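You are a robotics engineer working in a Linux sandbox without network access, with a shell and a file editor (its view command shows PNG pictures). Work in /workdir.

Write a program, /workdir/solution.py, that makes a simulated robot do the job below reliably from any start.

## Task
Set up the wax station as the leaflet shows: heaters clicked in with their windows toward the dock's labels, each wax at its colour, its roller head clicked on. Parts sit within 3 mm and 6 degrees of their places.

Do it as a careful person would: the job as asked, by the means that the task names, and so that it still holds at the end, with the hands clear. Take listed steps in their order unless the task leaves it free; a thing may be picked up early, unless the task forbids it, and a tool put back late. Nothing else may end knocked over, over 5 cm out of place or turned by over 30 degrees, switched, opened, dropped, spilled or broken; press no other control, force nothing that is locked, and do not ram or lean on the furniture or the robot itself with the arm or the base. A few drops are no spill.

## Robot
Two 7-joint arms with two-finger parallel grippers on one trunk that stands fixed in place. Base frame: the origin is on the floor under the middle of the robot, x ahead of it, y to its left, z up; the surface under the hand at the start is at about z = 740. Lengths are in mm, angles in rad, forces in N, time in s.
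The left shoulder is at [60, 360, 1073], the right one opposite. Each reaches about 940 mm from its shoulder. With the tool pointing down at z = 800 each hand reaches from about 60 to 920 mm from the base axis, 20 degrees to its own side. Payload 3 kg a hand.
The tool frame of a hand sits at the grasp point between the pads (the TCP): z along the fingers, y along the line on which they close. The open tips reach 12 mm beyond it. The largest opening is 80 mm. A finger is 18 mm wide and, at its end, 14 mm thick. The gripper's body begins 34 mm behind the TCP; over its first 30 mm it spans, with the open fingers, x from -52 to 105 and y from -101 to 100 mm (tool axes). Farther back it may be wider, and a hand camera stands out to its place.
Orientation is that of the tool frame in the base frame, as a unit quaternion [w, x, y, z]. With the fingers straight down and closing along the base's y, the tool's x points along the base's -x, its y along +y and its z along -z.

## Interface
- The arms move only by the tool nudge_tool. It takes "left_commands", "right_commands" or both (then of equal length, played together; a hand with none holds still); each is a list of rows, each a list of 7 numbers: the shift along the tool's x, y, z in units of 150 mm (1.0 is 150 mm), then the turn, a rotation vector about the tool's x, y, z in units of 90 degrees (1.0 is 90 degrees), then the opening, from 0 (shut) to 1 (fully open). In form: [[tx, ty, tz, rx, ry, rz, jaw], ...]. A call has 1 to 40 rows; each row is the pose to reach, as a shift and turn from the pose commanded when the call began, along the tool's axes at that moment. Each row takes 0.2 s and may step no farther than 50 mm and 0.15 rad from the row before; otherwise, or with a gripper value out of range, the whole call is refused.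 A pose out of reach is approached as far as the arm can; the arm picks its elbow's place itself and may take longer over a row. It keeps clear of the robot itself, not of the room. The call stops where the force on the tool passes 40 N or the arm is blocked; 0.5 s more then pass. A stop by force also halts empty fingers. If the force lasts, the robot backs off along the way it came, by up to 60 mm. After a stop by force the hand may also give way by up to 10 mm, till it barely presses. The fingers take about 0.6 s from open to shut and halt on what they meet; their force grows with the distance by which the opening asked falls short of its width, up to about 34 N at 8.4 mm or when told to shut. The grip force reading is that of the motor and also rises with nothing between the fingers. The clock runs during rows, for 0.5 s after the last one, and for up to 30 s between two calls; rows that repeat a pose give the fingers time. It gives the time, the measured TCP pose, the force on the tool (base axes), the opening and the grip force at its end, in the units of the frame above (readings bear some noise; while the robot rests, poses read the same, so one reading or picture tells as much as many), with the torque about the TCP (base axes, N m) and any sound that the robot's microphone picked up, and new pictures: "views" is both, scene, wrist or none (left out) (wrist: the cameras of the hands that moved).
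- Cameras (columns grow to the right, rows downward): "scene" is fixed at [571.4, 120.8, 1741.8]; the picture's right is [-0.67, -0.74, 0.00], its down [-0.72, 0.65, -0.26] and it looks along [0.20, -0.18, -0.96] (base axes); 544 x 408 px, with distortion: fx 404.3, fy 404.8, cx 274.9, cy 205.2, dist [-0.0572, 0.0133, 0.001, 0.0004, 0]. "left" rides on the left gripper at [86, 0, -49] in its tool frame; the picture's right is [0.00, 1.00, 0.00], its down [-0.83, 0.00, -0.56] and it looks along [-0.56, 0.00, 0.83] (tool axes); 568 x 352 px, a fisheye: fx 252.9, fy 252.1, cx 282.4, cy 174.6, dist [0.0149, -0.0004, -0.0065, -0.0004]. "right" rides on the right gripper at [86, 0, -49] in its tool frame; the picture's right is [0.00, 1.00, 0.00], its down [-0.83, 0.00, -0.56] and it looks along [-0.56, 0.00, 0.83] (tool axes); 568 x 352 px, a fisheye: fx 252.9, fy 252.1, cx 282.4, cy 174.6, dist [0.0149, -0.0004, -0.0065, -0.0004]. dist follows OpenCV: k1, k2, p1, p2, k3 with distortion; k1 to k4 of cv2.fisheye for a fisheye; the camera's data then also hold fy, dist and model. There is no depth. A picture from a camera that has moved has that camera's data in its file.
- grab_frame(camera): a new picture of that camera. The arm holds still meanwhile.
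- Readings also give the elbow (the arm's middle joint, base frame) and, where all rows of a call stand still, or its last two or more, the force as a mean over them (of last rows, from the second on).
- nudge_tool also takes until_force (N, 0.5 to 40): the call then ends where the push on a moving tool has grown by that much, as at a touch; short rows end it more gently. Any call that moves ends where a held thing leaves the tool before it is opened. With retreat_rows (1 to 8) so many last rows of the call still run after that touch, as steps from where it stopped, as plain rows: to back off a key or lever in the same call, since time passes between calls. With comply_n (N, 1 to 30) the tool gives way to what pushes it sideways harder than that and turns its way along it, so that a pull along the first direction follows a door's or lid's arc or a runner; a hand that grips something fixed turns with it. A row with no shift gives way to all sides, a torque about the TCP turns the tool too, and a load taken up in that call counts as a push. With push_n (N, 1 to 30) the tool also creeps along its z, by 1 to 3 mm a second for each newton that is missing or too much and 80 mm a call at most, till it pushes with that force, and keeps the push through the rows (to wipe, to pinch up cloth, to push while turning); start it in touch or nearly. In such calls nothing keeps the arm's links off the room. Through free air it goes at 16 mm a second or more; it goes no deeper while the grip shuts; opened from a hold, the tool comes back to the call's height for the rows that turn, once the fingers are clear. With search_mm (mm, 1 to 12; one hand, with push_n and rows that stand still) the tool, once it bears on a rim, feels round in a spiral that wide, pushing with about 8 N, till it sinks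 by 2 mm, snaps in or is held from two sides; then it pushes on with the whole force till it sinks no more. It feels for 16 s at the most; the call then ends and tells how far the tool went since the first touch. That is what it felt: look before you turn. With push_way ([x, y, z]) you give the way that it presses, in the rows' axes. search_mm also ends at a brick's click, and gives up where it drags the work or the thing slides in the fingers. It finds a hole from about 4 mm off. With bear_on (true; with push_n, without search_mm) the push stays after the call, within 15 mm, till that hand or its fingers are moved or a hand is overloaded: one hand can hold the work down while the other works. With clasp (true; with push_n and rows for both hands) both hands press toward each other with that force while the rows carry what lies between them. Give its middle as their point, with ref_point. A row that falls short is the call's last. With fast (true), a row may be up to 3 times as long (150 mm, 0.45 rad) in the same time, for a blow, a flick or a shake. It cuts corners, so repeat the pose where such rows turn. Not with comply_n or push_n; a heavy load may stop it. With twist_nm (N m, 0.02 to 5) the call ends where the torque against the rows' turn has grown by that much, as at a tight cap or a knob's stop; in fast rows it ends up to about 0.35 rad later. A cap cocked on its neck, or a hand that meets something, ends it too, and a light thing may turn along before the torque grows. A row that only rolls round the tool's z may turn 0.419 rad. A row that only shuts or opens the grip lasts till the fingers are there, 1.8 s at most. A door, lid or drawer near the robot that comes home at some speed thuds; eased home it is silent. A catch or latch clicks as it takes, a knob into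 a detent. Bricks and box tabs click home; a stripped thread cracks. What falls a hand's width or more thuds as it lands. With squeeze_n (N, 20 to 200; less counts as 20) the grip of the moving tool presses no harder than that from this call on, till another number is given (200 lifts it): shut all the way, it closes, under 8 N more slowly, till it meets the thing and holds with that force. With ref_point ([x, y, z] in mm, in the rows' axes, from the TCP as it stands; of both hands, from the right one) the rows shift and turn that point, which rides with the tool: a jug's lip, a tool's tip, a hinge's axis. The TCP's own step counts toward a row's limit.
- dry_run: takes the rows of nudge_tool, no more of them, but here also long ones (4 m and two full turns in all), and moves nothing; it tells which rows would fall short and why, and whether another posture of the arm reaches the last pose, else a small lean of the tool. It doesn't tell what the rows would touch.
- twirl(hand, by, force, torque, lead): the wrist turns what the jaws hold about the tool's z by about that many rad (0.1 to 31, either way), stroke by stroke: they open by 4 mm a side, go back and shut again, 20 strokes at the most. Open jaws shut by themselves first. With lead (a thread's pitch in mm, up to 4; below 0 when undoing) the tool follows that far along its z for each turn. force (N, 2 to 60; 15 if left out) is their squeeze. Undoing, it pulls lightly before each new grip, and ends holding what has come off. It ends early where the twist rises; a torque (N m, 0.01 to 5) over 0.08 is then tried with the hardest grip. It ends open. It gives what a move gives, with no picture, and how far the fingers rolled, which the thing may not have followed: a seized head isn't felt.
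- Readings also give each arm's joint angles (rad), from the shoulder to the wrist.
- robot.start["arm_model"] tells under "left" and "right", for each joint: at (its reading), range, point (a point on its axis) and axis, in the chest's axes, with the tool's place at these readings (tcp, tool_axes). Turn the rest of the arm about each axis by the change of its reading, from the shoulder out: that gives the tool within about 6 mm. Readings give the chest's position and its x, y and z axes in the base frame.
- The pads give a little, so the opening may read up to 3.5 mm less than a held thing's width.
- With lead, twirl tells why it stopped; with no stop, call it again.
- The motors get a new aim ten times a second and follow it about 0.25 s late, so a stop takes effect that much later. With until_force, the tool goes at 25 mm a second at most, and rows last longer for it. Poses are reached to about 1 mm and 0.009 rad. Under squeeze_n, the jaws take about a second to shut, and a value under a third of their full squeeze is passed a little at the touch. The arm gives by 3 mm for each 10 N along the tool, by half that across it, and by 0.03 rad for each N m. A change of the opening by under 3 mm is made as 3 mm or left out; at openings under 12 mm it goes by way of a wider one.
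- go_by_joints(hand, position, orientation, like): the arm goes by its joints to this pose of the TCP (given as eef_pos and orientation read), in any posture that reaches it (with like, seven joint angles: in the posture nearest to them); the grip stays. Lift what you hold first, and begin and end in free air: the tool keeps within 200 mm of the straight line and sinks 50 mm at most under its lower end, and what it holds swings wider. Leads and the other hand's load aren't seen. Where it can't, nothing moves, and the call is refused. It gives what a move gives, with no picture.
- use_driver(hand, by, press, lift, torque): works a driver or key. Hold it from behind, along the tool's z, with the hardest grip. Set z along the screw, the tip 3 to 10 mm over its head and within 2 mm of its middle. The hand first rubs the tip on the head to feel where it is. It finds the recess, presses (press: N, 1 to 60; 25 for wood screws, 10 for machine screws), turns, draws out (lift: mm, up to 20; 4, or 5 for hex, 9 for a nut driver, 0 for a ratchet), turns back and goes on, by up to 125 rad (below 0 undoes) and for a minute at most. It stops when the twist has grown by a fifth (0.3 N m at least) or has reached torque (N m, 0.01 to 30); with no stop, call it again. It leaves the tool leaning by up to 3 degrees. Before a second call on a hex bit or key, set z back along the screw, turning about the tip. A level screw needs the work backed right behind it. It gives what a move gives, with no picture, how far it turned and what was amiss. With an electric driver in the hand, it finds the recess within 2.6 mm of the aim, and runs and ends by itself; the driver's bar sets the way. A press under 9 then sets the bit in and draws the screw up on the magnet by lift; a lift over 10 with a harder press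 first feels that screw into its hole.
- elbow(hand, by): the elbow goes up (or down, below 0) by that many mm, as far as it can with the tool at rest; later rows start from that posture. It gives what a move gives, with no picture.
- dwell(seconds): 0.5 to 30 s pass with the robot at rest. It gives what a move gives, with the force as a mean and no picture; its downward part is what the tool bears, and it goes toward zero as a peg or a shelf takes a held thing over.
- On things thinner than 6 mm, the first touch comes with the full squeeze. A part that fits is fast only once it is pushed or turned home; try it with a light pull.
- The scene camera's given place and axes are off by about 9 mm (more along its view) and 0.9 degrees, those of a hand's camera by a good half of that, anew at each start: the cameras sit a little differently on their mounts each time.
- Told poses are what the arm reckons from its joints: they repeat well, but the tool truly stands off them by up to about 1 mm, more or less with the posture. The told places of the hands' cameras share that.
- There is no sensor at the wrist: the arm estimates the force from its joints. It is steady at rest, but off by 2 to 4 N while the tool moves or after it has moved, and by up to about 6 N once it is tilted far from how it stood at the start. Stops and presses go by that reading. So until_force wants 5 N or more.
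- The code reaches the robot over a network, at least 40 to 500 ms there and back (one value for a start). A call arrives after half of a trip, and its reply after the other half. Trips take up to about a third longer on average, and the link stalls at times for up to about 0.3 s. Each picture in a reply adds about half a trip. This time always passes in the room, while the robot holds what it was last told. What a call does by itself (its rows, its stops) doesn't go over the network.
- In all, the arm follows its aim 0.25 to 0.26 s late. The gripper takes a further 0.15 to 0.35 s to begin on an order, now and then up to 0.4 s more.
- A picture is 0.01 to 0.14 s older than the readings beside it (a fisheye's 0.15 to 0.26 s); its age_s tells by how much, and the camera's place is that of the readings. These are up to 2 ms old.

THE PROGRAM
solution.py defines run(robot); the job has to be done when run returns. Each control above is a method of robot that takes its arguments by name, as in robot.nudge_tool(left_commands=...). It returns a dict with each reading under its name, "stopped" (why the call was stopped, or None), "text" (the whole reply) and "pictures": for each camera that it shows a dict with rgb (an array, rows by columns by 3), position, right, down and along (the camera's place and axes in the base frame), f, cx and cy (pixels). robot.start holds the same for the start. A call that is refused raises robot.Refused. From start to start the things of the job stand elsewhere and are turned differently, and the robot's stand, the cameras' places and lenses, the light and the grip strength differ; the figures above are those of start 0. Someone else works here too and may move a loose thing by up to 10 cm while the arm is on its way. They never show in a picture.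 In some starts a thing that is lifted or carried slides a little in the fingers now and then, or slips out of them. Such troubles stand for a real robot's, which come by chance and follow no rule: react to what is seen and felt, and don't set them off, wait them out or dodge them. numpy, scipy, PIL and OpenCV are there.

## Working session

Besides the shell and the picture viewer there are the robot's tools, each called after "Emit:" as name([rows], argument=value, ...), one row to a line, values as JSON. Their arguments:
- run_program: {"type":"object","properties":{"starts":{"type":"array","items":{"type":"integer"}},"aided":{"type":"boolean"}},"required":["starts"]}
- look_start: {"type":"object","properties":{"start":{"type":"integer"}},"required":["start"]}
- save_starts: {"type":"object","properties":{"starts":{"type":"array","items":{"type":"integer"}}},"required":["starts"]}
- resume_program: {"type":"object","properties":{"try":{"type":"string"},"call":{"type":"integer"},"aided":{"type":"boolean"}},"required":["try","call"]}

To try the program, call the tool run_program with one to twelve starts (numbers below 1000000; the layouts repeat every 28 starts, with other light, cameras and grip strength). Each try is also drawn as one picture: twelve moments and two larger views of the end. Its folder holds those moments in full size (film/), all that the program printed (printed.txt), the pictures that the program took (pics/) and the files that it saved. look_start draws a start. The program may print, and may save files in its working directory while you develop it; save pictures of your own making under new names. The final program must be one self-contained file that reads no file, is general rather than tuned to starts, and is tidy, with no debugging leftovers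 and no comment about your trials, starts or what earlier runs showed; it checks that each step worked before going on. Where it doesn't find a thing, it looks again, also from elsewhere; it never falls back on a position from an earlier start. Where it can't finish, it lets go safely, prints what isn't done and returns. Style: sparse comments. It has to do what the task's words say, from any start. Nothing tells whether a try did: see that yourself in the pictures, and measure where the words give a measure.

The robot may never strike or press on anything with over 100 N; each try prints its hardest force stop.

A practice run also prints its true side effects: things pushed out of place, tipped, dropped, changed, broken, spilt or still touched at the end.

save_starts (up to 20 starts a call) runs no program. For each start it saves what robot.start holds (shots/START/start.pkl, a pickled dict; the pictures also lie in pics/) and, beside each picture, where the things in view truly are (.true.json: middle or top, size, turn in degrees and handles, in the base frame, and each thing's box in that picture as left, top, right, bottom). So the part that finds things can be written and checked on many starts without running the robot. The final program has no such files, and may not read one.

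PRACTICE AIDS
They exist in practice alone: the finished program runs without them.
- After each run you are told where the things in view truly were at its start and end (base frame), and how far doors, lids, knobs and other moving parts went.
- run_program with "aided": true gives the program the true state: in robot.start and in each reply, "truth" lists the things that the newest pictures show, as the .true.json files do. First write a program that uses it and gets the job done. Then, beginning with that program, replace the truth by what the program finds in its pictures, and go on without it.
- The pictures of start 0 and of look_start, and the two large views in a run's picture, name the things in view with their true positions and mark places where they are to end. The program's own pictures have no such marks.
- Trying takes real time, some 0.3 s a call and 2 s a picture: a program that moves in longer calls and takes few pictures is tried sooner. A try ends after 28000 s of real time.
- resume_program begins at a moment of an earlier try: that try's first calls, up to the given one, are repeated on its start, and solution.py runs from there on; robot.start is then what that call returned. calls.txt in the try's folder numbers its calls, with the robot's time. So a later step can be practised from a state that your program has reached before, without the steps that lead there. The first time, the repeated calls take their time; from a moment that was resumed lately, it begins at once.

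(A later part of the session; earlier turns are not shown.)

```bash
cd /workdir; cat dev/src/10_geom.py dev/src/20_vision.py
```

```text
"""Sets up the wax station: heaters, waxes, roller heads, covers and oil, in the leaflet's order.

Poses are 4 x 4 matrices in the base frame, in mm. A part's own frame has its origin in the
middle of its foot, x along its width, z up, and its front toward -y.
"""
import collections
import contextlib
import itertools

import cv2
import numpy as np
from scipy.optimize import least_squares
from scipy.spatial import ConvexHull
from scipy.spatial.transform import Rotation

X, Y, Z = np.eye(3)


# ---------------------------------------------------------------- poses

def pose(rotation=None, at=(0, 0, 0)):
    T = np.eye(4)
    if rotation is not None:
        T[:3, :3] = rotation
    T[:3, 3] = at
    return T


def turn(axis, degrees):
    return Rotation.from_rotvec(np.radians(degrees) * np.asarray(axis, float)).as_matrix()


def inverse(T):
    return pose(T[:3, :3].T, -T[:3, :3].T @ T[:3, 3])


def apply(T, points):
    return np.asarray(points, float) @ T[:3, :3].T + T[:3, 3]


def shifted(T, by):
    return pose(T[:3, :3], T[:3, 3] + by)


def twist(six):
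    return pose(Rotation.from_rotvec(six[3:]).as_matrix(), six[:3])


def untwist(T):
    return np.r_[T[:3, 3], Rotation.from_matrix(T[:3, :3]).as_rotvec()]


def degrees_between(A, B):
    return np.degrees(np.arccos(np.clip((np.trace(A[:3, :3].T @ B[:3, :3]) - 1) / 2, -1, 1)))


def heading(vector):
    return np.degrees(np.arctan2(vector[1], vector[0]))


def wrapped(degrees, period=360.0):
    return (degrees + period / 2) % period - period / 2


def unit(v):
    return v / (np.linalg.norm(v, axis=-1, keepdims=True) + 1e-12)


def box_corners(low, high):
    return np.array(list(itertools.product(*zip(low, high))), float)


def grid(low, high, pitch):
    """Points on the level z = 0."""
    return np.array(list(itertools.product(np.arange(low[0], high[0], pitch),
                                           np.arange(low[1], high[1], pitch), [0.0])))


# ---------------------------------------------------------------- shapes

COLOURS = ["green", "pink", "red", "yellow", "blue", "purple", "white", "pale", "clear", "shade"]


def ring(width, depth, radius, at=(0, 0, 0), axes=(X, Y), steps=4):
    """A rounded rectangle, counter-clockwise about axes[0] x axes[1]."""
    points = []
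    for k, (sx, sy) in enumerate(((1, 1), (-1, 1), (-1, -1), (1, -1))):
        for a in np.radians(90 * k + np.linspace(0, 90, steps + 1)):
            u = sx * (width / 2 - radius) + radius * np.cos(a)
            v = sy * (depth / 2 - radius) + radius * np.sin(a)
            points.append(np.asarray(at) + u * axes[0] + v * axes[1])
    return np.array(points)


def loft(*sections, steps=4):
    """Corners of a solid with the sections (height, width, depth, corner radius)."""
    return np.vstack([ring(w, d, r, (0, 0, z), steps=steps) for z, w, d, r in sections])


class Solid:
    """A convex piece of a shape."""

    def __init__(self, corners, colour, weight=1.0):
        hull = ConvexHull(corners)
        self.corners = corners[hull.vertices]
        self.planes = np.unique(hull.equations.round(4), axis=0)
        self.colour, self.weight = colour, weight

    def outside(self, points):
        return (points @ self.planes[:, :3].T + self.planes[:, 3]).max(-1)

    def span(self, eye, points):
        """Where the rays from the eye (0) to the points (1) enter and leave the solid."""
        start = self.planes[:, :3] @ eye + self.planes[:, 3]
        rate = (points - eye) @ self.planes[:, :3].T
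        rate[np.abs(rate) < 1e-9] = 1e-9
        t = -start / rate
        return np.where(rate < 0, t, -np.inf).max(1), np.where(rate > 0, t, np.inf).min(1)


class Mark:
    """An outline on a face of a shape, with the given colour inside it."""

    def __init__(self, points, normal, colour, weight=1.0):
        self.points, self.normal, self.colour, self.weight = points, normal, colour, weight


class Shape:
    def __init__(self, kind, colour, solids, marks=()):
        self.kind, self.colour, self.solids, self.marks = kind, colour, solids, marks
        corners = np.vstack([solid.corners for solid in solids])
        self.low, self.high = corners.min(0), corners.max(0)
        self.size, self.middle = self.high - self.low, (self.high + self.low) / 2
        self.corners = corners[ConvexHull(corners).vertices]
        self.paint = self.painted_points()

    def outside(self, points):
        return np.min([solid.outside(points) for solid in self.solids], axis=0)

    def painted_points(self, count=700):
        """Points all over the surface, with their normals and colours."""
        random = np.random.default_rng(0)
        hulls = [ConvexHull(solid.corners) for solid in self.solids]
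        faces = np.vstack([hull.points[hull.simplices] for hull in hulls])
        normals = np.vstack([hull.equations[:, :3] for hull in hulls])
        plain = [solid.colour for solid, hull in zip(self.solids, hulls) for _ in hull.simplices]
        areas = np.linalg.norm(np.cross(faces[:, 1] - faces[:, 0], faces[:, 2] - faces[:, 0]), axis=1)
        chosen = random.choice(len(faces), count, p=areas / areas.sum())
        points = np.einsum("nk,nki->ni", random.dirichlet((1, 1, 1), count), faces[chosen])
        normals = normals[chosen]
        colours = np.array([COLOURS.index(self.colour_at(p, normal, plain[k]))
                            for p, normal, k in zip(points, normals, chosen)])
        keep = (self.outside(points + normals) > 0.5) & (colours != COLOURS.index("shade"))
        if self.kind == "cover":
            keep &= normals[:, 2] > -0.9
        return points[keep], normals[keep], colours[keep]

    def colour_at(self, point, normal, plain):
        for mark in self.marks:
            low, high = mark.points.min(0) - 1, mark.points.max(0) + 1
            if normal @ mark.normal > 0.9 and np.all((low <= point) & (point <= high)):
                return mark.colour
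        return plain


SLOT_X = {"yellow": -105.0, "pink": -30.0, "green": 45.0, "blue": 115.0}
SLOT_Y, SLOT_FLOOR, DOCK_TOP = 4.4, 18.0, 36.0
WAXES = {"yellow": "honey", "pink": "rose", "green": "aloe"}


def dock_shape():
    marks = []
    for colour, x in SLOT_X.items():
        marks.append(Mark(ring(57.8, 21, 6, (x, -32, DOCK_TOP)), Z, colour))
        size = (35.2, 35.2, 17.6) if colour == "blue" else (61.4, 37.6, 7)
        marks.append(Mark(ring(*size, (x, SLOT_Y, DOCK_TOP), steps=6), Z, "shade"))
    body = loft((0, 299.3, 99.2, 15.5), (34.5, 299.3, 99.2, 15.5), (36, 297, 97, 14))
    return Shape("dock", "purple", [Solid(body, "purple", 0.3)], marks)


def heater_shape():
    body = loft((0, 59.6, 35.8, 5.3), (100, 59.6, 35.8, 5.3))
    mouth = Mark(ring(50.2, 25.3, 3, (0, 0, 100)), Z, "shade")
    window = Mark(ring(11.4, 50.3, 5.7, (0, -18, 63), (X, Z)), -Y, "shade", 0.5)
    return Shape("heater", "pale", [Solid(body, "pale")], [mouth, window])


def wax_shape(colour):
    body = loft((0, 49.2, 24.2, 2.6), (107.6, 49.2, 24.2, 2.6))
    neck = loft((107.6, 36.6, 13, 2), (116, 36.6, 13, 2))
    labels = [Mark(ring(40.2, 31, 0.5, (0, 12.1 * side, 19.5), (-side * X, Z), 1), side * Y, "white")
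              for side in (-1, 1)]
    return Shape("wax", colour, [Solid(body, colour), Solid(neck, colour)], labels)


def head_shape(colour, roller):
    body = loft((0, 46.4, 22.1, 3.5), (12.3, 46.4, 22.1, 3.5), (19.2, min(roller + 6, 45), 12.5, 1))
    wheel = np.vstack([ring(11, 11, 5.5, (x, 0, 22.3), (Y, Z)) for x in (-roller / 2, roller / 2)])
    return Shape("head", colour, [Solid(body, colour), Solid(wheel, "white")])


def cover_shape():
    body = loft((0, 55.8, 30.6, 4.7), (46, 55.8, 30.6, 4.7), (48, 52, 26.6, 2.7))
    return Shape("cover", "clear", [Solid(body, "clear")])


def bottle_shape():
    bands = ((((0, 32), (2, 34.4), (24, 34.4)), "blue"), (((24, 34.4), (70, 34.4)), "white"),
             (((70, 34.4), (84, 34.4), (94, 19)), "blue"), (((94, 20.6), (112, 20.6)), "white"))
    return Shape("bottle", "blue", [
        Solid(loft(*[(z, d, d, d / 2) for z, d in sections], steps=6), colour)
        for sections, colour in bands])


DOCK, HEATER, COVER, BOTTLE = dock_shape(), heater_shape(), cover_shape(), bottle_shape()
TRAY = Shape("tray", "red", [Solid(loft((0, 92, 82, 8), (24, 100, 90, 10)), "red")])
BOARD = Shape("board", "shade", [Solid(loft((-8, 650, 340, 14), (0, 650, 340, 14)), "shade")])
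WAX = {colour: wax_shape(colour) for colour in WAXES}
HEAD = {colour: head_shape(colour, roller)
        for colour, roller in (("yellow", 40.2), ("pink", 24.8), ("green", 14))}

# In the dock's frame: the board under it, and the stretch of the table where things may be.
BOARD_AT = pose(at=(0, -85, 0))
WORKTOP = np.array([(-470.0, -275.0), (560.0, 120.0)])


# ---------------------------------------------------------------- pictures

MOUNT = pose(np.c_[Y, turn(Y, -34.2) @ -X, turn(Y, -34.2) @ Z], (86, 0, -49))

# For each colour, the mix of R, G and B that rises on entering it.
TINTS = {
    "green": (-0.8, 1.6, -0.8), "pink": (1.3, -1.2, -0.1), "yellow": (0.8, 0.3, -1.1),
    "blue": (-1.2, 0.1, 1.1), "purple": (0.7, -1.7, 1.0), "white": (0.3, 0.3, 0.4),
    "pale": (0.3, 0.3, 0.4), "shade": (-0.33, -0.34, -0.33), "clear": (0.6, 0.7, 0.7),
    "red": (1.3, -0.8, -0.5),
}
# Hue with its spread, then the least and the most saturation.
HUES = {"green": (114, 35, 0.25, 2), "pink": (-9, 22, 0.2, 0.56), "red": (4, 18, 0.5, 2),
        "yellow": (38, 17, 0.38, 2), "blue": (205, 25, 0.24, 2), "purple": (280, 32, 0.1, 0.5)}


class Camera:
    def __init__(self):
        self.error = np.eye(4)


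class View:
    def __init__(self, picture, camera, opening):
        self.camera, self.opening = camera, opening
        self.rgb = picture["rgb"].astype(np.float32)
        self.smooth = cv2.GaussianBlur(self.rgb, (0, 0), 0.7)
        axes = np.c_[picture["right"], picture["down"], picture["along"]]
        self.told = pose(Rotation.from_matrix(axes).as_matrix(), picture["position"])
        self.tool = self.told @ inverse(MOUNT)
        self.focal = np.array([picture["f"], picture["fy"]])
        self.centre = np.array([picture["cx"], picture["cy"]])
        self.dist = np.array(picture["dist"])
        self.grey, self.colours, self.mask = None, None, None
        self.balance(None)

    @property
    def pose(self):
        return self.told @ self.camera.error

    def bend(self, angle):
        return angle * np.polyval(np.r_[self.dist[::-1], 1], angle * angle)

    def project(self, points):
        T = self.pose
        c = (points - T[:3, 3]) @ T[:3, :3]
        r = np.hypot(c[..., 0], c[..., 1]) + 1e-9
        scale = self.bend(np.minimum(np.arctan2(r, c[..., 2]), 1.5)) / r
        return self.centre + self.focal * c[..., :2] * scale[..., None]

    def rays(self, pixels):
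        q = (np.asarray(pixels, float) - self.centre) / self.focal
        r = np.linalg.norm(q, axis=-1, keepdims=True) + 1e-9
        angle = r
        for _ in range(4):
            angle = angle - (self.bend(angle) - r)
        return np.concatenate([q / r * np.sin(angle), np.cos(angle)], -1) @ self.pose[:3, :3].T

    def on_level(self, pixels, z):
        eye, rays = self.pose[:3, 3], self.rays(pixels)
        return eye + rays * ((z - eye[2]) / np.minimum(rays[..., 2:], -1e-3))

    def draw(self, mask, corners, value):
        """Fills the outline of a convex piece, which the lens bends."""
        between = (corners[:, None] + corners[None]).reshape(-1, 3) / 2
        cv2.fillConvexPoly(mask, cv2.convexHull(self.project(between).round().astype(np.int32)), value)

    def balance(self, dock):
        """Masks the hand and reads the colours, with the dark board as their measure."""
        self.mask = np.zeros(self.rgb.shape[:2], np.uint8)
        cv2.circle(self.mask, tuple(self.centre.astype(int).tolist()), 272, 1, -1)
        for corners in hand_outline(self.opening):
            self.draw(self.mask, apply(self.tool, corners), 0)
        self.mask[:3] = self.mask[-3:] = self.mask[:, :3] = self.mask[:, -3:] = 0
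        colours = self.smooth[self.mask > 0][::40]
        low, high = 10, 35
        if dock is not None:
            pixels = self.project(apply(dock @ BOARD_AT, grid(BOARD.low + 10, BOARD.high - 10, 10)))
            if self.shows(pixels).sum() > 100:
                colours, low, high = sample(self.smooth, pixels[self.shows(pixels)]), 15, 70
        colours = colours[np.argsort(colours.sum(1))]
        self.grey = np.median(colours[len(colours) * low // 100:len(colours) * high // 100], 0) + 1
        self.colours = colour_maps(self.smooth / self.grey)
        if dock is not None:
            pixels = np.dstack(np.mgrid[:self.mask.shape[0]:4, :self.mask.shape[1]:4][::-1])
            ground = apply(inverse(dock), self.on_level(pixels, dock[2, 3]))[..., :2]
            beyond = np.any((ground < WORKTOP[0]) | (ground > WORKTOP[1]), -1)
            beyond = cv2.resize(beyond.astype(np.uint8), self.mask.shape[::-1]) > 0
            self.colours[beyond, len(HUES):] = np.minimum(self.colours[beyond, len(HUES):], 0.5)

    def shows(self, pixels):
        return sample(self.mask, pixels, cv2.INTER_NEAREST) > 0


def ramp(value, middle, width):
    return np.clip(0.5 + (value - middle) / width, 0, 1)


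def colour_maps(rgb):
    """How much each pixel looks like each of COLOURS, from 0 to 1."""
    hue, saturation, _ = np.moveaxis(cv2.cvtColor(rgb, cv2.COLOR_RGB2HSV), 2, 0)
    light = rgb.mean(2) + 0.01
    warm = (rgb[..., 0] - rgb[..., 2]) / light
    greenish = (rgb[..., 1] - (rgb[..., 0] + rgb[..., 2]) / 2) / light
    maps = [ramp(spread - np.abs(wrapped(hue - middle)), 0, 8) * ramp(saturation, least, 0.06)
            * ramp(-saturation, -most, 0.06) * ramp(light, 0.45, 0.2)
            for middle, spread, least, most in HUES.values()]
    plain = ramp(0.078 - np.abs(greenish), 0, 0.04)
    whiteness = (light + 6 * np.clip(warm, 0, 0.1)) * ramp(-saturation, -0.3, 0.1)
    white, pale = ramp(whiteness, 1.65, 0.3), ramp(whiteness, 1.3, 0.6)
    around = np.where((plain > 0.5) & (saturation < 0.12), light, 1).astype(np.float32)
    around = cv2.resize(cv2.blur(around, (5, 5)), None, fx=0.25, fy=0.25)
    around = cv2.morphologyEx(around, cv2.MORPH_OPEN, np.ones((25, 25), np.uint8))
    around = cv2.resize(cv2.blur(around, (9, 9)), light.shape[::-1])
    clear = ramp(light / np.maximum(around, 0.95), 1.25, 0.25) * ramp(-np.abs(warm), -0.09, 0.05)
    maps += [white * plain, pale * plain, clear * plain * ramp(-light, -2.3, 0.4), ramp(-light, -1.3, 0.4)]
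    return np.dstack(maps).astype(np.float32)


def sample(image, pixels, how=cv2.INTER_LINEAR):
    flat = np.asarray(pixels, np.float32).reshape(-1, 2)
    if not len(flat):
        return np.zeros(pixels.shape[:-1] + image.shape[2:], image.dtype)
    padded = np.resize(flat, (-(-len(flat) // 256), 256, 2))
    values = cv2.remap(image, padded, None, how, borderValue=0)
    return values.reshape((-1,) + image.shape[2:])[:len(flat)].reshape(
        pixels.shape[:-1] + image.shape[2:])


def hand_outline(opening):
    """What the hand's camera sees of the hand, as convex pieces in the tool frame."""
    pieces = [box_corners((-25, y, -45), (25, y + 20, -32)) for y in range(-100, 100, 20)]
    for side in (-1, 1):
        for low, high in (((-10, 0, -8), (10, 16, 13)), ((-11, 4, -22), (11, 23, -6)),
                          ((-12, 6, -36), (12, 29, -20))):
            pieces.append((box_corners(low, high) + Y * opening / 2) * (1, side, 1))
    return pieces


# ---------------------------------------------------------------- fitting shapes to edges

def along_outline(points, eye, spacing):
    """Evenly spaced points on a closed outline, as seen from the eye, and their tangents."""
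    ends = np.roll(points, -1, 0)
    seen = np.linalg.norm(unit(ends - eye) - unit(points - eye), axis=1)
    total = np.r_[0, np.cumsum(seen)]
    stops = np.arange(spacing / 2, total[-1], spacing)
    k = np.searchsorted(total, stops, "right") - 1
    share = ((stops - total[k]) / seen[k])[:, None]
    return points[k] + share * (ends[k] - points[k]), unit(ends[k] - points[k])


def outline(shape, eye, spacing):
    """A shape's visible edges: points, outward normals, tints and weights, in its own frame."""
    found = []
    for solid in shape.solids:
        inner = solid.corners.mean(0)
        look = unit(inner - eye)
        across = unit(np.cross(look, (0.31, 0.89, 0.33)))
        rays = solid.corners - eye
        flat = rays @ np.c_[across, np.cross(look, across)] / np.maximum(rays @ look, 1)[:, None]
        hull = cv2.convexHull(flat.astype(np.float32), returnPoints=False)[:, 0]
        found.append((solid, inner, *along_outline(solid.corners[hull], eye, spacing)))
    for mark in shape.marks:
        inner = mark.points.mean(0)
        if unit(eye - inner) @ mark.normal > min(0.2, np.linalg.norm(eye - inner) / 2000):
            found.append((mark, inner, *along_outline(mark.points, eye, spacing)))
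    edges = []
    for source, inner, points, tangents in found:
        keep = np.ones(len(points), bool)
        for solid in shape.solids:
            if solid is not source:
                enter, leave = solid.span(eye, points)
                merges = isinstance(source, Solid) and solid.colour == source.colour
                keep &= (enter >= leave) | ((enter > 0.99) & (not merges))
        normals = unit(np.cross(tangents, points - eye))
        normals *= np.sign(np.sum(normals * (points - inner), 1))[:, None]
        rest = np.tile(np.r_[TINTS[source.colour], source.weight], (len(points), 1))
        edges.append(np.c_[points, normals, rest][keep])
    edges = np.vstack(edges)
    return edges[:, :3], edges[:, 3:6], edges[:, 6:9], edges[:, 9]


def hidden(eye, points, things, margin=1.0):
    """Which points the things, each (shape, pose), hide from the eye."""
    covered = np.zeros(len(points), bool)
    for shape, T in things:
        if shape.kind == "cover":
            continue
        back = inverse(T)
        start, rays = apply(back, eye), (points - eye) @ back[:3, :3].T + 1e-9
        a, b = (shape.low - margin - start) / rays, (shape.high + margin - start) / rays
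        enter, leave = np.minimum(a, b).max(1), np.maximum(a, b).min(1)
        slack = (2 + 2 * margin) / np.linalg.norm(rays, axis=1)
        covered |= (enter < leave) & (leave > 0) & (enter < 1 - slack)
    return covered


class Edges:
    """Where a picture shows the edges of posed shapes, as offsets along the edges' normals."""

    def __init__(self, view, group, reach, others=()):
        eye = view.pose[:3, 3]
        columns = []
        for k, (shape, T) in enumerate(group):
            points, normals, tints, weights = outline(shape, apply(inverse(T), eye), 0.01)
            points, normals = apply(T, points), normals @ T[:3, :3].T
            keep = ~hidden(eye, points, [*group[:k], *group[k + 1:], *others])
            columns.append(np.c_[points, normals, tints, weights][keep])
        table = np.vstack(columns)
        pixels = view.project(table[:, :3])
        step = view.project(table[:, :3] + table[:, 3:6]) - pixels
        keep = view.shows(pixels + 2 * unit(step)) & view.shows(pixels - 2 * unit(step))
        table, self.pixels, step = table[keep], pixels[keep], step[keep]
        self.points, self.normals, self.trust = table[:, :3], table[:, 3:6], table[:, 9]
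        self.scale, self.way = np.linalg.norm(step, axis=1), unit(step)
        self.offset, self.strength = self.search(view, table[:, 6:9], reach)

    def search(self, view, tints, reach):
        stops = np.arange(-reach - 1.5, reach + 1.51, 0.5)
        lines = self.pixels[:, None] + stops[:, None] * self.way[:, None]
        side = 1.2 * self.way[:, None, ::-1] * (1, -1)
        colours = sum(sample(view.smooth, lines + k * side) for k in (-1, 0, 1)) / 3
        fall = (colours[:, :-4] - colours[:, 4:]) * (90 / view.grey)
        stops = stops[2:-2]
        size = np.linalg.norm(fall, axis=2)
        strength = np.maximum(np.einsum("nsc,nc->ns", fall, tints), 0) + 0.15 * size
        a, b, c = strength[:, :-2], strength[:, 1:-1], strength[:, 2:]
        stops = stops[1:-1]
        peaks = (b >= a) & (b > c) & view.shows(lines[:, 3:-3])
        merit = np.where(peaks, b * np.exp(-0.7 * (stops / reach) ** 2), 0)
        rows, best = np.arange(len(merit)), merit.argmax(1)
        a, b, c = a[rows, best], b[rows, best], c[rows, best]
        offset = stops[best] + 0.25 * np.clip((a - c) / np.minimum(a - 2 * b + c, -1e-6), -1, 1)
        return offset, np.where(peaks[rows, best], b, 0)

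    def firmness(self):
        return self.trust * np.clip((self.strength - 5) / 15, 0, 1)


def fit(group, views, frame, slack, reaches=(10, 6, 4, 3, 2, 2), others=()):
    """Moves a rigid group of (shape, pose) onto the edges in the views.

    slack tells how far it may shift (mm) along and turn (degrees) about the axes of frame.
    Gives the motion, the share of its edges that were found and the motion's information matrix.
    """
    prior = np.diag(np.r_[slack[:3], np.radians(slack[3:])] ** -2.0)
    change, motion, information, support = np.zeros(6), np.eye(4), prior, 0.0
    for reach in reaches:
        moved = [(shape, motion @ T) for shape, T in group]
        seen = [Edges(view, moved, reach, others) for view in views]
        points, normals, scale, offset, firm, trust = (np.concatenate(column) for column in zip(*[
            (e.points, e.normals, e.scale, e.offset, e.firmness(), e.trust) for e in seen]))
        if len(points) < 8:
            return motion, 0.0, prior
        origin = apply(motion, frame[:3, 3])
        J = np.c_[normals @ frame[:3, :3], np.cross(points - origin, normals) @ frame[:3, :3]]
        J *= scale[:, None]
        step = np.zeros(6)
        for width in reach * np.array([0.8, 0.5, 0.35, 0.25]):
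            weight = firm / (1 + ((offset - J @ step) / width) ** 2) ** 2 / (0.5 + width) ** 2
            information = J.T @ (J * weight[:, None]) + prior
            step = np.linalg.solve(information, J.T @ (weight * offset) - prior @ change)
        change = change + step
        motion = frame @ twist(change) @ inverse(frame)
        support = np.sum(firm * np.exp(-((offset - J @ step) / 1.2) ** 2)) / np.sum(trust)
    return motion, support, information


def calibrate(views, dock, height_doubt):
    """Finds the dock's pose and the hand cameras' mounting errors from many views of the dock."""
    cameras = list(dict.fromkeys(view.camera for view in views))
    wobble = np.diag(np.r_[[0.4] * 3, [0.0012] * 3] ** 2)
    for reaches in ((18, 12, 8, 5, 3), (5, 3, 2, 2)):
        sights = []
        for view in views:
            frame = shifted(dock, Z * DOCK_TOP)
            motion, support, information = fit([(DOCK, dock)], [view], frame,
                                               (15, 15, 15, 2, 2, 4), reaches)
            if support > 0.4:
                root = np.linalg.inv(np.linalg.cholesky(np.linalg.inv(information) + wobble))
                sights.append((view, inverse(view.pose) @ motion @ frame, root))

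        def misses(x):
            top = shifted(dock, Z * DOCK_TOP) @ twist(x[:6])
            errors = x[6:].reshape(-1, 6)
            rows = [x[:6] / (50, 50, height_doubt, 0.001, 0.001, 0.1),
                    (errors / (5, 5, 5, 0.008, 0.008, 0.008)).ravel()]
            for view, seen, root in sights:
                error = twist(errors[cameras.index(view.camera)])
                rows.append(root @ untwist(inverse(top) @ view.told @ error @ seen))
            return np.concatenate(rows)

        x = np.zeros(6 + 6 * len(cameras))
        x = least_squares(misses, x, loss="soft_l1", f_scale=2.0, x_scale="jac").x
        top = shifted(dock, Z * DOCK_TOP) @ twist(x[:6])
        dock = pose(turn(Z, heading(top[:3, 0])), top[:3, 3] - Z * DOCK_TOP)
        for camera, error in zip(cameras, x[6:].reshape(-1, 6)):
            camera.error = twist(error)
    return dock, [view for view, _, _ in sights]
```

```bash
cd /workdir; cat dev/src/30_find.py dev/src/40_arm.py
```

```text
# ---------------------------------------------------------------- finding shapes by their colours

UPRIGHT = [np.eye(3)]
ON_FACE, ON_BACK, ON_SIDE, ON_TOP = turn(X, 90), turn(X, -90), turn(Y, 90), turn(X, 180)
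TOPPLED = {"heater": [ON_FACE, ON_BACK, ON_SIDE], "wax": [ON_FACE, ON_SIDE], "bottle": [ON_FACE],
           "head": [ON_FACE, turn(X, 118), ON_SIDE], "cover": [ON_FACE, ON_SIDE, ON_TOP]}


def free_masks(views, things):
    """For each view, the pixels that neither the hand nor the known things fill."""
    masks = [view.mask.copy() for view in views]
    for view, mask in zip(views, masks):
        for shape, T in things:
            view.draw(mask, apply(T, box_corners(shape.low - 1, shape.high + 1)), 0)
    return masks


def pixel_indices(view, points):
    pixels = np.clip(view.project(points).round(), 0, np.array(view.mask.shape[::-1]) - 1)
    return pixels[..., 1].astype(int), pixels[..., 0].astype(int)


def agreement(shape, poses, views, masks, count=None):
    """For each pose, the area whose colours bear the shape out, less the rest; and both together."""
    points, normals, colours = (column[:count] for column in shape.paint)
    points = points @ poses[:, :3, :3].transpose(0, 2, 1) + poses[:, None, :3, 3]
    normals = normals @ poses[:, :3, :3].transpose(0, 2, 1)
    if shape.kind == "cover":  # only its level faces catch the light
        normals = Z * (np.abs(normals[..., 2:]) > 0.7)
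    score, area = np.zeros((2, len(poses)))
    for view, mask in zip(views, masks):
        toward = view.pose[:3, 3] - points.mean(1)
        weights = np.einsum("npi,ni->np", normals, toward / np.sum(toward ** 2, 1)[:, None])
        n, p = np.nonzero(weights > 0)
        rows, columns = pixel_indices(view, points[n, p])
        weights = weights[n, p] * mask[rows, columns] * 300 / len(colours)
        score += np.bincount(n, weights * (2 * view.colours[rows, columns, colours[p]] - 1), len(poses))
        area += np.bincount(n, weights, len(poses))
    return score, area


def likely_spots(shape, height, spots, views, masks, count):
    """The spots over which the views agree on the shape's colour."""
    levels = np.full(4, 0.98) if shape.kind == "cover" else np.linspace(0.15, 0.95, 8)
    around = np.array([turn(Z, 135 * k)[0] for k in range(len(levels))])
    points = spots[:, None] + np.outer(levels, Z * height) + 0.4 * shape.size.min() * around
    own, white = COLOURS.index(shape.colour), COLOURS.index("white")
    share = 0.5 if white in shape.paint[2] else 0.0
    total, seen = np.zeros((2, len(spots)))
    for view, mask in zip(views, masks):
        rows, columns = pixel_indices(view, points)
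        like = np.maximum(view.colours[rows, columns, own], share * view.colours[rows, columns, white])
        total += np.mean(mask[rows, columns] * like, 1)
        seen += np.mean(mask[rows, columns], 1)
    merit = total / (seen + 0.5)
    best = np.argsort(-merit)[:count]
    return spots[best[merit[best] > 0.25]]


def resting(shape, rotation, spot):
    """The pose of a shape that is turned so and rests with its middle over the spot."""
    height = np.max((shape.middle - shape.corners) @ rotation[2])
    return pose(rotation, spot + Z * height - rotation @ shape.middle)


def distinct(shape, poses, views, masks, count):
    """The best of the poses that are all unlike each other."""
    scores, found = agreement(shape, poses, views, masks, 400)[0], []
    for k in np.argsort(-scores):
        if len(found) == count or scores[k] < max(0.4 * scores.max(), 0):
            break
        if all(np.linalg.norm(apply(poses[k], shape.middle) - apply(T, shape.middle)) > 14
               or degrees_between(poses[k], T) > 30 for T in found):
            found.append(poses[k])
    return found


def climb(shape, T, views, masks):
    """Slides and turns a resting shape to where it explains more of the colours."""
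    for step in (8, 8, 5, 3, 2):
        middle = apply(T, shape.middle)
        poses = np.array([pose(turn(Z, 2 * yaw), middle + (x, y, 0)) @ shifted(T, -middle)
                          for x, y, yaw in itertools.product((-step, 0, step), repeat=3)])
        T = poses[agreement(shape, poses, views, masks, 300)[0].argmax()]
    return T


def guesses(shape, postures, spots, views, masks, count):
    """The poses that explain the most of the colours."""
    poses = []
    for posture in postures:
        height = np.ptp(shape.corners @ posture[2])
        period = 180 if abs(posture[2, 2]) > 0.9 and shape.kind != "dock" else 360
        turned = [resting(shape, turn(Z, yaw) @ posture, 0) for yaw in range(0, period, 12)]
        poses += [shifted(T, spot) for spot in likely_spots(shape, height, spots, views, masks, 160)
                  for T in turned]
    if not poses:
        return []
    poses = np.array(poses)
    poses = poses[np.argsort(-agreement(shape, poses, views, masks, 90)[0])[:500]]
    poses = [climb(shape, T, views, masks) for T in distinct(shape, poses, views, masks, count + 2)]
    return distinct(shape, np.array(poses), views, masks, count) if poses else []


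def nearest_views(shape, T, views, others, count):
    """The views that show the most of a shape."""
    points = apply(T, shape.paint[0][:60])
    merits = [np.mean(view.shows(view.project(points)) & ~hidden(view.pose[:3, 3], points, others))
              / np.linalg.norm(view.pose[:3, 3] - T[:3, 3]) for view in views]
    return [views[k] for k in np.argsort(merits)[::-1][:count] if merits[k] > 0]


def window_evidence(T, views, others):
    """Above zero where the views show a heater's window on the side where the pose has it."""
    evidence = 0.0
    for view, side in itertools.product(views, (-1, 1)):
        points = apply(T, [(x, 18 * side, z) for z in range(46, 82, 5) for x in (0, -11, 11)])
        eye, pixels = view.pose[:3, 3], view.project(points)
        toward = eye - points.mean(0)
        weight = side * T[:3, 1] @ unit(toward) - 0.15
        seen = (view.shows(pixels) & ~hidden(eye, points, others)).reshape(-1, 3).all(1)
        if weight > 0 and seen.any():
            light = sample(view.smooth, pixels).mean(1).reshape(-1, 3)[seen] + 1
            darker = np.clip(1 - light[:, 0] / light[:, 1:].min(1), 0, 0.3)
            evidence -= side * weight * np.sum(darker - 0.12) * 300 / np.linalg.norm(toward)
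    return evidence


def is_upright(T):
    return T[2, 2] > 0.99


class Part:
    def __init__(self, shape, name):
        self.shape, self.name = shape, name
        self.pose, self.found, self.seated, self.home = None, False, False, False
        self.searches, self.window = 0, 0.0


class Scene:
    """What is known of the things on the table."""

    def __init__(self, dock):
        self.site = dock  # where the dock stood at first, which tells where the board is
        self.dock = dock
        self.parts = [Part(TRAY, "scrap tray"),
                      *(Part(WAX[colour], f"{wax} wax") for colour, wax in WAXES.items()),
                      Part(BOTTLE, "oil bottle"), *(Part(HEATER, "heater") for _ in WAXES),
                      *(Part(HEAD[colour], f"{colour} roller head") for colour in WAXES),
                      *(Part(COVER, "cover") for _ in WAXES)]

    def known(self, but=None):
        return [part for part in self.parts if part.found and part is not but]

    def things(self, but=None):
        return [(DOCK, self.dock)] + [(part.shape, part.pose) for part in self.known(but)]

    def move_dock(self, motion):
        def moved(T):
            return pose(turn(Z, heading(motion[:3, :3] @ T[:3, 0])), (*(motion @ T)[:2, 3], T[2, 3]))

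        self.dock = moved(self.dock)
        for part in self.parts:
            if part.seated:
                part.pose = moved(part.pose)

    def floor(self):
        return [(BOARD.low, BOARD.high, self.site @ BOARD_AT),
                ((-900, -700, -60), (900, 500, BOARD.low[2]), self.site)]

    def backdrop(self):
        """The room behind the dock, where the leaflet stands."""
        return [((-450, WORKTOP[1, 1], 0), (450, 400, 300), self.site)]

    def ground(self, points):
        """The height of the board or the table under the points."""
        local = apply(inverse(self.site @ BOARD_AT), points)[..., :2]
        on_board = np.all(np.abs(local) < BOARD.high[:2], -1)
        return self.site[2, 3] - BOARD.size[2] * ~on_board

    def spots(self, pitch):
        spots = apply(self.site, grid(*WORKTOP, pitch))
        spots[:, 2] = self.ground(spots)
        return spots

    def refine(self, shape, T, views, others, slack=8.0):
        """Fits a resting shape to the views. Gives its pose and how well they bear it out."""
        views = nearest_views(shape, T, views, others, 5)
        if not views:
            return T, 0.0
        sag = (0.5, 0.3, 0.3) if is_upright(T) else (3, 4, 4)
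        first = T
        for reaches in ((9, 6, 4), (3, 2, 2)):
            frame = pose(at=apply(T, shape.middle))
            motion, support, _ = fit([(shape, T)], views, frame, (slack, slack, *sag, 2 * slack),
                                     reaches, others)
            T = motion @ T
            if is_upright(T):
                middle = apply(T, shape.middle)
                T = pose(turn(Z, heading(T[:3, 0])), (*middle[:2], self.ground(middle)))
        if shape is BOTTLE:  # its outline doesn't tell how it is turned about its axis
            roll = heading(T[:3, :2].T @ first[:3, 0])
            T = T @ pose(turn(Z, roll))
        score, area = agreement(shape, T[None], views, free_masks(views, others))
        return T, support * np.clip(0.5 + 0.5 * score[0] / (area[0] + 0.01), 0, 1)

    def search(self, shape, views, others):
        """The pose of a shape anywhere among the others, and how sure it is."""
        masks, spots = free_masks(views, others), self.spots(5)
        for other, T in others:
            spots = spots[other.outside(apply(inverse(T), spots + Z * 12)) > 5]
        best = None, 0.0
        for postures, odds in ((UPRIGHT, 1.0), (TOPPLED.get(shape.kind, []), 0.85)):
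            for guess in guesses(shape, postures, spots, views, masks, 4):
                T, sureness = self.refine(shape, guess, views, others)
                if sureness * odds > best[1]:
                    best = T, sureness * odds
            if best[1] > 0.55:
                break
        T, sureness = best
        if T is not None and shape is HEATER and window_evidence(T, views, others) < 0:
            T = T @ pose(turn(Z, 180))
        if T is not None and shape is BOTTLE and is_upright(T):
            T = pose(self.dock[:3, :3], T[:3, 3])
        return T, sureness


def rough_dock(views):
    spots = grid((450, -500), (1100, 500), 8) + Z * 748
    found = guesses(DOCK, UPRIGHT, spots, views, free_masks(views, []), 2)
    fits = [(fit([(DOCK, T)], views, T, (20, 20, 5, 1, 1, 10), (20, 14, 10, 6, 4, 3)), T) for T in found]
    fits = [(support, motion @ T) for (motion, support, _), T in fits if support > 0.4]
    return max(fits, key=lambda found: found[0])[1] if fits else None


# ---------------------------------------------------------------- arms

DOWN = np.diag([-1.0, 1.0, -1.0])
OPEN = 80.0
EASY_JOINTS = [-0.1, 0.1, 0.0, 2.0, 0.0, 1.0, -2.1]


class Setback(Exception):
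    """A step didn't go as it should."""


class Slip(Setback):
    """The held part has left the fingers."""


def attitude(azimuth, tilt, spin):
    """Tool axes with the fingers tilted from straight down toward the azimuth."""
    return turn(Z, azimuth) @ turn(Y, -tilt) @ turn(Z, spin - azimuth) @ DOWN


def spin_of(T):
    return heading((T[..., 1, 1] - T[..., 0, 0], -T[..., 0, 1] - T[..., 1, 0]))


def at_height(T, z):
    return shifted(T, Z * (z - T[2, 3]))


class Arm:
    def __init__(self, robot, name):
        self.robot, self.name, self.camera = robot, name, Camera()
        self.side = 1 if name == "left" else -1
        self.shoulder = np.array([60.0, 360.0 * self.side, 1073.0])
        self.rest = pose(attitude(0, 0, -120 * self.side), (620, 460 * self.side, 1050))
        self.load, self.held = None, None  # the part in the fingers, and its pose in the tool frame
        self.clicked = False
        self.take(robot.start)
        self.jaw = min(self.opening, OPEN)

    def take(self, reply):
        w, x, y, z = reply[self.name + "_orientation"]
        self.tool = pose(Rotation.from_quat([x, y, z, w]).as_matrix(), reply[self.name + "_eef_pos"])
        self.opening = reply[self.name + "_opening"]
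        self.joints = reply[self.name + "_joint angles"]
        heard = str(reply.get("heard"))
        self.clicked = (self.clicked or "snap" in heard) and "pop" not in heard
        self.stopped = reply.get("stopped")

    def coordinates(self, T):
        """Position, swing of the fingers from straight down, and spin within the wrist's range."""
        swing = unit(np.cross(-Z, T[:3, 2])) * np.arccos(np.clip(-T[2, 2], -1, 1))
        middle = heading(T[:3, 3] - 207 * T[:3, 2] - self.shoulder) - 45 * self.side
        return np.r_[T[:3, 3], swing, np.radians(middle + wrapped(spin_of(T) - middle))]

    def between(self, start, end, step, angle=0.13):
        a, b = self.coordinates(start), self.coordinates(end)
        d = b - a
        count = int(max(np.linalg.norm(d[:3]) / step, np.linalg.norm(d[3:]) / angle)) + 1
        c = a + d * np.linspace(0, 1, count + 1)[1:, None]
        axes = Rotation.from_rotvec(c[:, 3:6]) * Rotation.from_rotvec(c[:, 6:] * Z)
        return [pose(R @ DOWN, at) for R, at in zip(axes.as_matrix(), c[:, :3])]

    def path(self, stops, step, angle=0.13):
        return [T for a, b in zip([self.tool, *stops], stops) for T in self.between(a, b, step, angle)]

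    def rows(self, path):
        rows, last = [], np.zeros(3)
        for T in path:
            shift, swing = np.split(untwist(inverse(self.tool) @ T), 2)
            last = min(swing, swing - 2 * np.pi * unit(swing), key=lambda v: np.linalg.norm(v - last))
            rows.append([*(shift / 150).tolist(), *(last / (np.pi / 2)).tolist(), float(self.jaw / OPEN)])
        return rows

    def reaches(self, stops):
        for step in range(100, 1000, 100):
            path = self.path(stops, step, step / 200)
            if len(path) <= 40:
                break
        try:
            reply = self.robot.dry_run(**{self.name + "_commands": self.rows(path)})
        except self.robot.Refused:
            return False
        return "every row is in reach" in reply

    def send(self, path, **options):
        rows = {self.name + "_commands": self.rows(path)}
        opening = self.opening
        try:
            reply = self.robot.nudge_tool(**rows, views="none", **options)
        except self.robot.Refused as refusal:
            raise Setback(f"a move was refused: {refusal}") from None
        self.take(reply)
        log('   ',self.name[0],len(path),options,'jaw %.0f'%self.jaw,'->',self.tool[:3,3],'off',self.tool[:3,3]-path[-1][:3,3],'%.1f'%self.off(path[-1])[1],'F',np.array(reply[self.name+'_contact_force']),'op',self.opening,'q',np.array(self.joints),reply['clock'],self.stopped or '',reply.get('heard') or '',level=1)  #DBG
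        if self.load and ("left the tool" in str(self.stopped) or self.opening < opening - 6):
            part, self.load = self.load, None
            part.pose, part.found = self.tool @ self.held, False
            raise Slip(f"the {part.name} slipped out")

    def move(self, *stops, step=40, **options):
        """Goes through the stops. Tells whether nothing ended the move early."""
        stops = list(stops)
        while stops:
            path = []
            while stops:
                leg = self.between(path[-1] if path else self.tool, stops[0], step)
                for T in leg:
                    if len(path) == 40 or degrees_between(self.tool, T) > 150:
                        break
                    path.append(T)
                else:
                    stops.pop(0)
                    continue
                break
            self.send(path, **options)
            if self.stopped:
                return False
        return True

    def off(self, T):
        return np.linalg.norm(T[:3, 3] - self.tool[:3, 3]), degrees_between(T, self.tool)

    def go(self, *stops, within=3.0, step=40):
        """Moves through free air and makes sure of arriving."""
        goal = stops[-1]
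        for _ in range(4):
            if not self.move(*stops, step=step):
                raise Setback(f"the {self.name} arm was stopped: {self.stopped}")
            far, turned = self.off(goal)
            if far < within and turned < max(within / 2, 0.45):
                return
            stops = [goal]
        if far > 6 or turned > 4:
            raise Setback(f"the {self.name} arm fell short by {far:.0f} mm")

    def is_wound_up(self):
        """Passing over the shoulder can leave its joints half a turn off, close to their ends."""
        return max(abs(self.joints[0]), abs(self.joints[2])) > 1.6

    def unwind(self):
        x, y, z, w = Rotation.from_matrix(self.rest[:3, :3]).as_quat().tolist()
        with contextlib.suppress(self.robot.Refused):
            self.take(self.robot.go_by_joints(hand=self.name, position=self.rest[:3, 3].tolist(),
                                              orientation=[w, x, y, z], like=EASY_JOINTS))
        log('  unwound',self.name,np.array(self.joints),self.stopped or '')  #DBG

    def set_jaw(self, opening, **options):
        self.jaw = min(opening, OPEN)
        self.send([self.tool] * 3, **options)

    def lower(self, T, force=8, step=5):
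        """Goes down to a pose gently. Tells whether it got there without touching anything."""
        return self.move(T, step=step, until_force=force)

    def sink(self, T, within=3.0):
        """Goes down into room that should be free, ready to stop at a touch."""
        if not self.lower(T, 12, step=25):
            raise Setback(f"the {self.name} hand met something on its way down")
        if self.off(T)[0] > within:
            self.go(T, within=within)

    def push(self, *forces):
        """Pushes straight down with one force after the other."""
        for force in forces:
            self.send([self.tool] * 8, push_n=force, push_way=(-self.tool[2, :3]).tolist(), comply_n=3)

    def carrying(self, T):
        """The tool pose that puts the held part at a pose."""
        return T @ inverse(self.held)

    def let_go(self, by):
        self.load = None
        self.set_jaw(self.opening + by)

    def rise(self, by):
        self.go(shifted(self.tool, Z * by), step=20)

    def look(self):
        picture = self.robot.grab_frame(camera=self.name)["pictures"][self.name]
        return View(picture, self.camera, self.opening)
```

```bash
cd /workdir; cat dev/src/50_plan.py
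```

```text
# ---------------------------------------------------------------- room for the hand

# The hand behind its fingers, in the tool frame: palm, body, plug, camera, bracket and flange.
HAND = [((-22, -102, -45), (22, 102, -34)), ((-32, -102, -100), (32, 102, -45)),
        ((-52, -15, -84), (-31, 15, -45)), ((72, -13, -85), (105, 13, -48)),
        ((28, -13, -95), (78, 13, -70)), ((-55, -55, -265), (55, 55, -100))]
WRIST = np.array([((-80.0, -80.0, -62.0), (80.0, 80.0, 62.0))])
FINGER = [((-9, 0, -5), (9, 14, 12)), ((-9, 0, -13), (9, 18, -5)), ((-10, 3, -34), (10, 27, -13))]


def hand_boxes(opening):
    fingers = np.array(FINGER, float) + Y * opening / 2
    return np.concatenate([HAND, fingers, np.sort(fingers * (1, -1, 1), axis=1)])


class Obstacles:
    """Boxes, each (low corner, high corner, pose)."""

    def __init__(self, boxes):
        self.middles = np.array([apply(T, np.add(low, high) / 2) for low, high, T in boxes])
        self.halves = np.array([np.subtract(high, low) / 2 for low, high, T in boxes])
        self.axes = np.array([T[:3, :3] for _, _, T in boxes])

    def clearance(self, boxes, poses, enough=15.0):
        """For each pose, the least gap between the boxes (in its frame) and these obstacles."""
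        halves, turns = (boxes[:, 1] - boxes[:, 0]) / 2, poses[:, :3, :3]
        middles = boxes.mean(1) @ turns.transpose(0, 2, 1) + poses[:, None, :3, 3]
        spread = halves @ np.abs(turns).transpose(0, 2, 1)
        least = np.full(len(poses), enough)
        for middle, half, axes in zip(self.middles, self.halves, self.axes):
            near = np.abs(middles - middle) < spread + np.abs(axes) @ half + enough
            n, k = np.nonzero(near.all(2))
            own = turns[n].transpose(0, 2, 1)
            crossed = np.cross(own[:, :, None], axes.T).reshape(-1, 9, 3)
            crossed[np.linalg.norm(crossed, axis=2) < 1e-3] = Z
            ways = np.concatenate([own, np.broadcast_to(axes.T, own.shape), unit(crossed)], 1)
            gaps = (np.abs(ways @ (middles[n, k] - middle)[..., None])
                    - np.abs(ways @ turns[n]) @ halves[k, :, None] - np.abs(ways @ axes) @ half[:, None])
            np.minimum.at(least, n, gaps[..., 0].max(1))
        return least


def boxes_of(things):
    return [(shape.low, shape.high, T) for shape, T in things]


def wrists(arm, tools):
    """Where the wrist joint is for each tool pose, taken to lie on the shoulder's side."""
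    fingers = tools[:, :3, 2]
    flange = tools[:, :3, 3] - 207 * fingers
    back = arm.shoulder - flange
    return flange + 88 * unit(back - fingers * np.sum(back * fingers, 1)[:, None])


def awkwardness(arm, tools):
    """A cost for each tool pose, infinite where it is out of the arm's reach."""
    fingers = tools[:, :3, 2]
    tilt = np.degrees(np.arccos(np.clip(-fingers[:, 2], -1, 1)))
    wrist = wrists(arm, tools) - arm.shoulder
    roll = np.abs(wrapped(spin_of(tools) - heading(wrist.T) + 45 * arm.side))
    inward = -np.sum(fingers[:, :2] * unit(wrist[:, :2]), 1)
    length = np.linalg.norm(wrist, axis=1)
    cost = (np.maximum(length - 680, 0) / 10 + np.maximum(tilt - 45, 0) / 6
            + np.maximum(roll - 125, 0) / 10 + 3 * np.maximum(inward, 0))
    return np.where((length < 713) & (length > 300) & (tilt < 71) & (roll < 160), cost, np.inf)


# ---------------------------------------------------------------- choosing grasps

def hold(quarter, tilt, height):
    """A tool pose in a part's frame. Quarter 0 closes along its width, the camera at its back."""
    return pose(turn(Z, 90 * quarter) @ turn(X, tilt) @ np.c_[Y, X, -Z], Z * height)


def width_in(shape, grasp):
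    """How wide the shape is between the pads."""
    lowest = grasp[2, 3] - 13
    return max(np.ptp(solid.corners @ grasp[:3, 1]) for solid in shape.solids
               if solid.corners[:, 2].max() > lowest)


def look_alikes(shape):
    return [pose(turn(Z, yaw)) for yaw in range(0, 360, {"heater": 360, "bottle": 15}.get(shape.kind, 180))]


GRIP_HEIGHTS = {"heater": [103.0], "wax": [104.0], "head": [17.5], "cover": [47.0],
                "bottle": [80.0, 110.0]}

Move = collections.namedtuple("Move", "cost arm start grasp end seats")


def same_move(a, b):
    return a.arm is b.arm and a.seats == b.seats and all(
        np.linalg.norm(A[:3, 3] - B[:3, 3]) < 15 and degrees_between(A, B) < 7
        for A, B in ((a.start @ a.grasp, b.start @ b.grasp), (a.end @ a.grasp, b.end @ b.grasp)))


class Planner:
    """Finds ways to bring one part to its seat, or to a free spot from which it can get there."""

    def __init__(self, scene, arms, part, ignored=None):
        self.scene, self.arms, self.shape, self.start = scene, arms, part.shape, part.pose
        others = [p for p in scene.known(part) if p is not ignored]
        self.things = Obstacles(boxes_of([(DOCK, scene.dock)] + [(p.shape, p.pose) for p in others])
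                                + scene.backdrop())
        self.at_seat = Obstacles(boxes_of([(p.shape, p.pose) for p in others
                                           if not p.seated or part.shape is BOTTLE]) + scene.backdrop())
        self.floor = Obstacles(scene.floor())

    def seatings(self, seat):
        """The grasps with which an arm can seat the part."""
        ends = np.array([seat @ alike for alike in look_alikes(self.shape)])
        raised = np.array([shifted(end, Z * 110) for end in ends])
        heights = GRIP_HEIGHTS[self.shape.kind]
        for arm, tilt, height in itertools.product(self.arms, range(30, 60, 5), heights):
            grasp = hold(0, tilt, height)
            costs = self.costs(arm, ends, grasp, self.at_seat, 6) + awkwardness(arm, raised @ grasp)
            if np.isfinite(costs.min()) and self.fits(grasp):
                cost = costs.min() + abs(tilt - 40) / 10 + 2 * heights.index(height)
                yield cost, arm, grasp, ends[costs.argmin()]

    def fits(self, grasp):
        own = Obstacles([(s.corners.min(0), s.corners.max(0), np.eye(4)) for s in self.shape.solids])
        return width_in(self.shape, grasp) < OPEN - 10 and own.clearance(
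            np.array(HAND, float), grasp[None])[0] > 2

    def costs(self, arm, poses, grasp, things=None, gape=12):
        """The cost of having the hand on the part at each of its poses."""
        tools = poses @ grasp
        costs = awkwardness(arm, tools)
        boxes = hand_boxes(width_in(self.shape, grasp) + gape)
        for obstacles, least, weight in ((self.floor, 1.5, 0.0), (things or self.things, 2.5, 0.3)):
            open_ = np.flatnonzero(np.isfinite(costs))
            joints = np.tile(np.eye(4), (len(open_), 1, 1))
            joints[:, :3, 3] = wrists(arm, tools[open_])
            gaps = np.minimum(obstacles.clearance(boxes, tools[open_]), obstacles.clearance(WRIST, joints))
            costs[open_] += np.where(gaps > least, weight * (15 - gaps), np.inf)
        return costs

    def turning(self, start, ends):
        """A cost for turning the bottle, whose label should stay to the front."""
        turned = heading(ends[..., :3, 0].T) - heading(start[:3, 0])
        return np.abs(wrapped(turned, 180)) / 2 * (self.shape is BOTTLE and is_upright(start))

    def direct(self, seat):
        starts = np.array([self.start @ alike for alike in look_alikes(self.shape)])
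        moves = [Move(cost + more + self.turning(start, end), arm, start, grasp, end, True)
                 for cost, arm, grasp, end in self.seatings(seat)
                 for more, start in zip(self.costs(arm, starts, grasp), starts)]
        return sorted((m for m in moves if np.isfinite(m.cost)), key=lambda m: m.cost)

    def free_spots(self, postures, yaws):
        """Poses in which the part could be put down on the board."""
        board = self.scene.site @ BOARD_AT
        poses = np.array([resting(self.shape, turn(Z, heading(board[:3, 0]) + yaw) @ posture, spot)
                          for spot in apply(board, grid(BOARD.low + 35, BOARD.high - 35, 22))
                          for posture in postures for yaw in yaws])
        gaps = self.things.clearance(np.array([(self.shape.low, self.shape.high)]), poses, 30.0)
        return poses[gaps > 12], (30 - gaps[gaps > 12]) / 10

    def picks(self):
        """All the ways to take the part as it is, the easiest first."""
        top, ways = self.shape.high[2], []
        heights = [top - 30, top - 15] if top > 60 else [top - 10, top - 2] if top > 40 else [17.5]
        starts = np.array([self.start @ alike for alike in look_alikes(self.shape)][::2])
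        ground = apply(self.start, self.shape.corners)[:, 2].min()
        for start, quarter, tilt, height in itertools.product(starts, range(4), range(-175, 180, 10), heights):
            tool = start @ hold(quarter, tilt, height)
            if tool[2, 2] < -0.4 and abs(tool[2, 1]) < 0.15:
                grasp = inverse(start) @ at_height(tool, max(tool[2, 3], ground + 17.5))
                if self.fits(grasp):
                    extra = heights.index(height) / 2 + (tool[2, 0] < 0)
                    ways += [(self.costs(arm, start[None], grasp)[0] + extra, arm, start, grasp)
                             for arm in self.arms]
        return sorted((way for way in ways if np.isfinite(way[0])), key=lambda way: way[0])

    def toward(self, ends, costs):
        """Moves to the cheapest of the given poses, for each way to take the part."""
        best = np.argsort(costs)[:min(np.isfinite(costs).sum(), 500)]
        alikes = look_alikes(self.shape)
        alikes = alikes[::len(alikes) // 4 or 1]
        ends = np.concatenate([ends[best] @ alike for alike in alikes])
        costs, moves = np.tile(costs[best], len(alikes)), []
        for cost, arm, start, grasp in self.picks() if len(ends) else []:
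            total = costs + self.costs(arm, ends, grasp) + self.turning(start, ends)
            total += np.linalg.norm(ends[:, :3, 3] - start[:3, 3], axis=1) / 200
            if np.isfinite(total.min()):
                moves.append(Move(cost + total.min(), arm, start, grasp, ends[total.argmin()], False))
            if len(moves) == 16:
                break
        return sorted(moves, key=lambda m: m.cost)

    def by_spot(self, seat):
        ends, costs = self.free_spots(UPRIGHT, range(-60, 61, 20))
        onward = [cost + self.costs(arm, ends, grasp) for cost, arm, grasp, _ in self.seatings(seat)]
        return self.toward(ends, costs + np.min(onward, axis=0)) if onward else []

    def aside(self, point):
        """Moves that only take the part well away from a point."""
        ends, costs = self.free_spots(UPRIGHT, range(-40, 41, 40))
        far = np.linalg.norm(ends[:, :2, 3] - point[:2], axis=1) > 190
        return self.toward(ends[far], costs[far])
```

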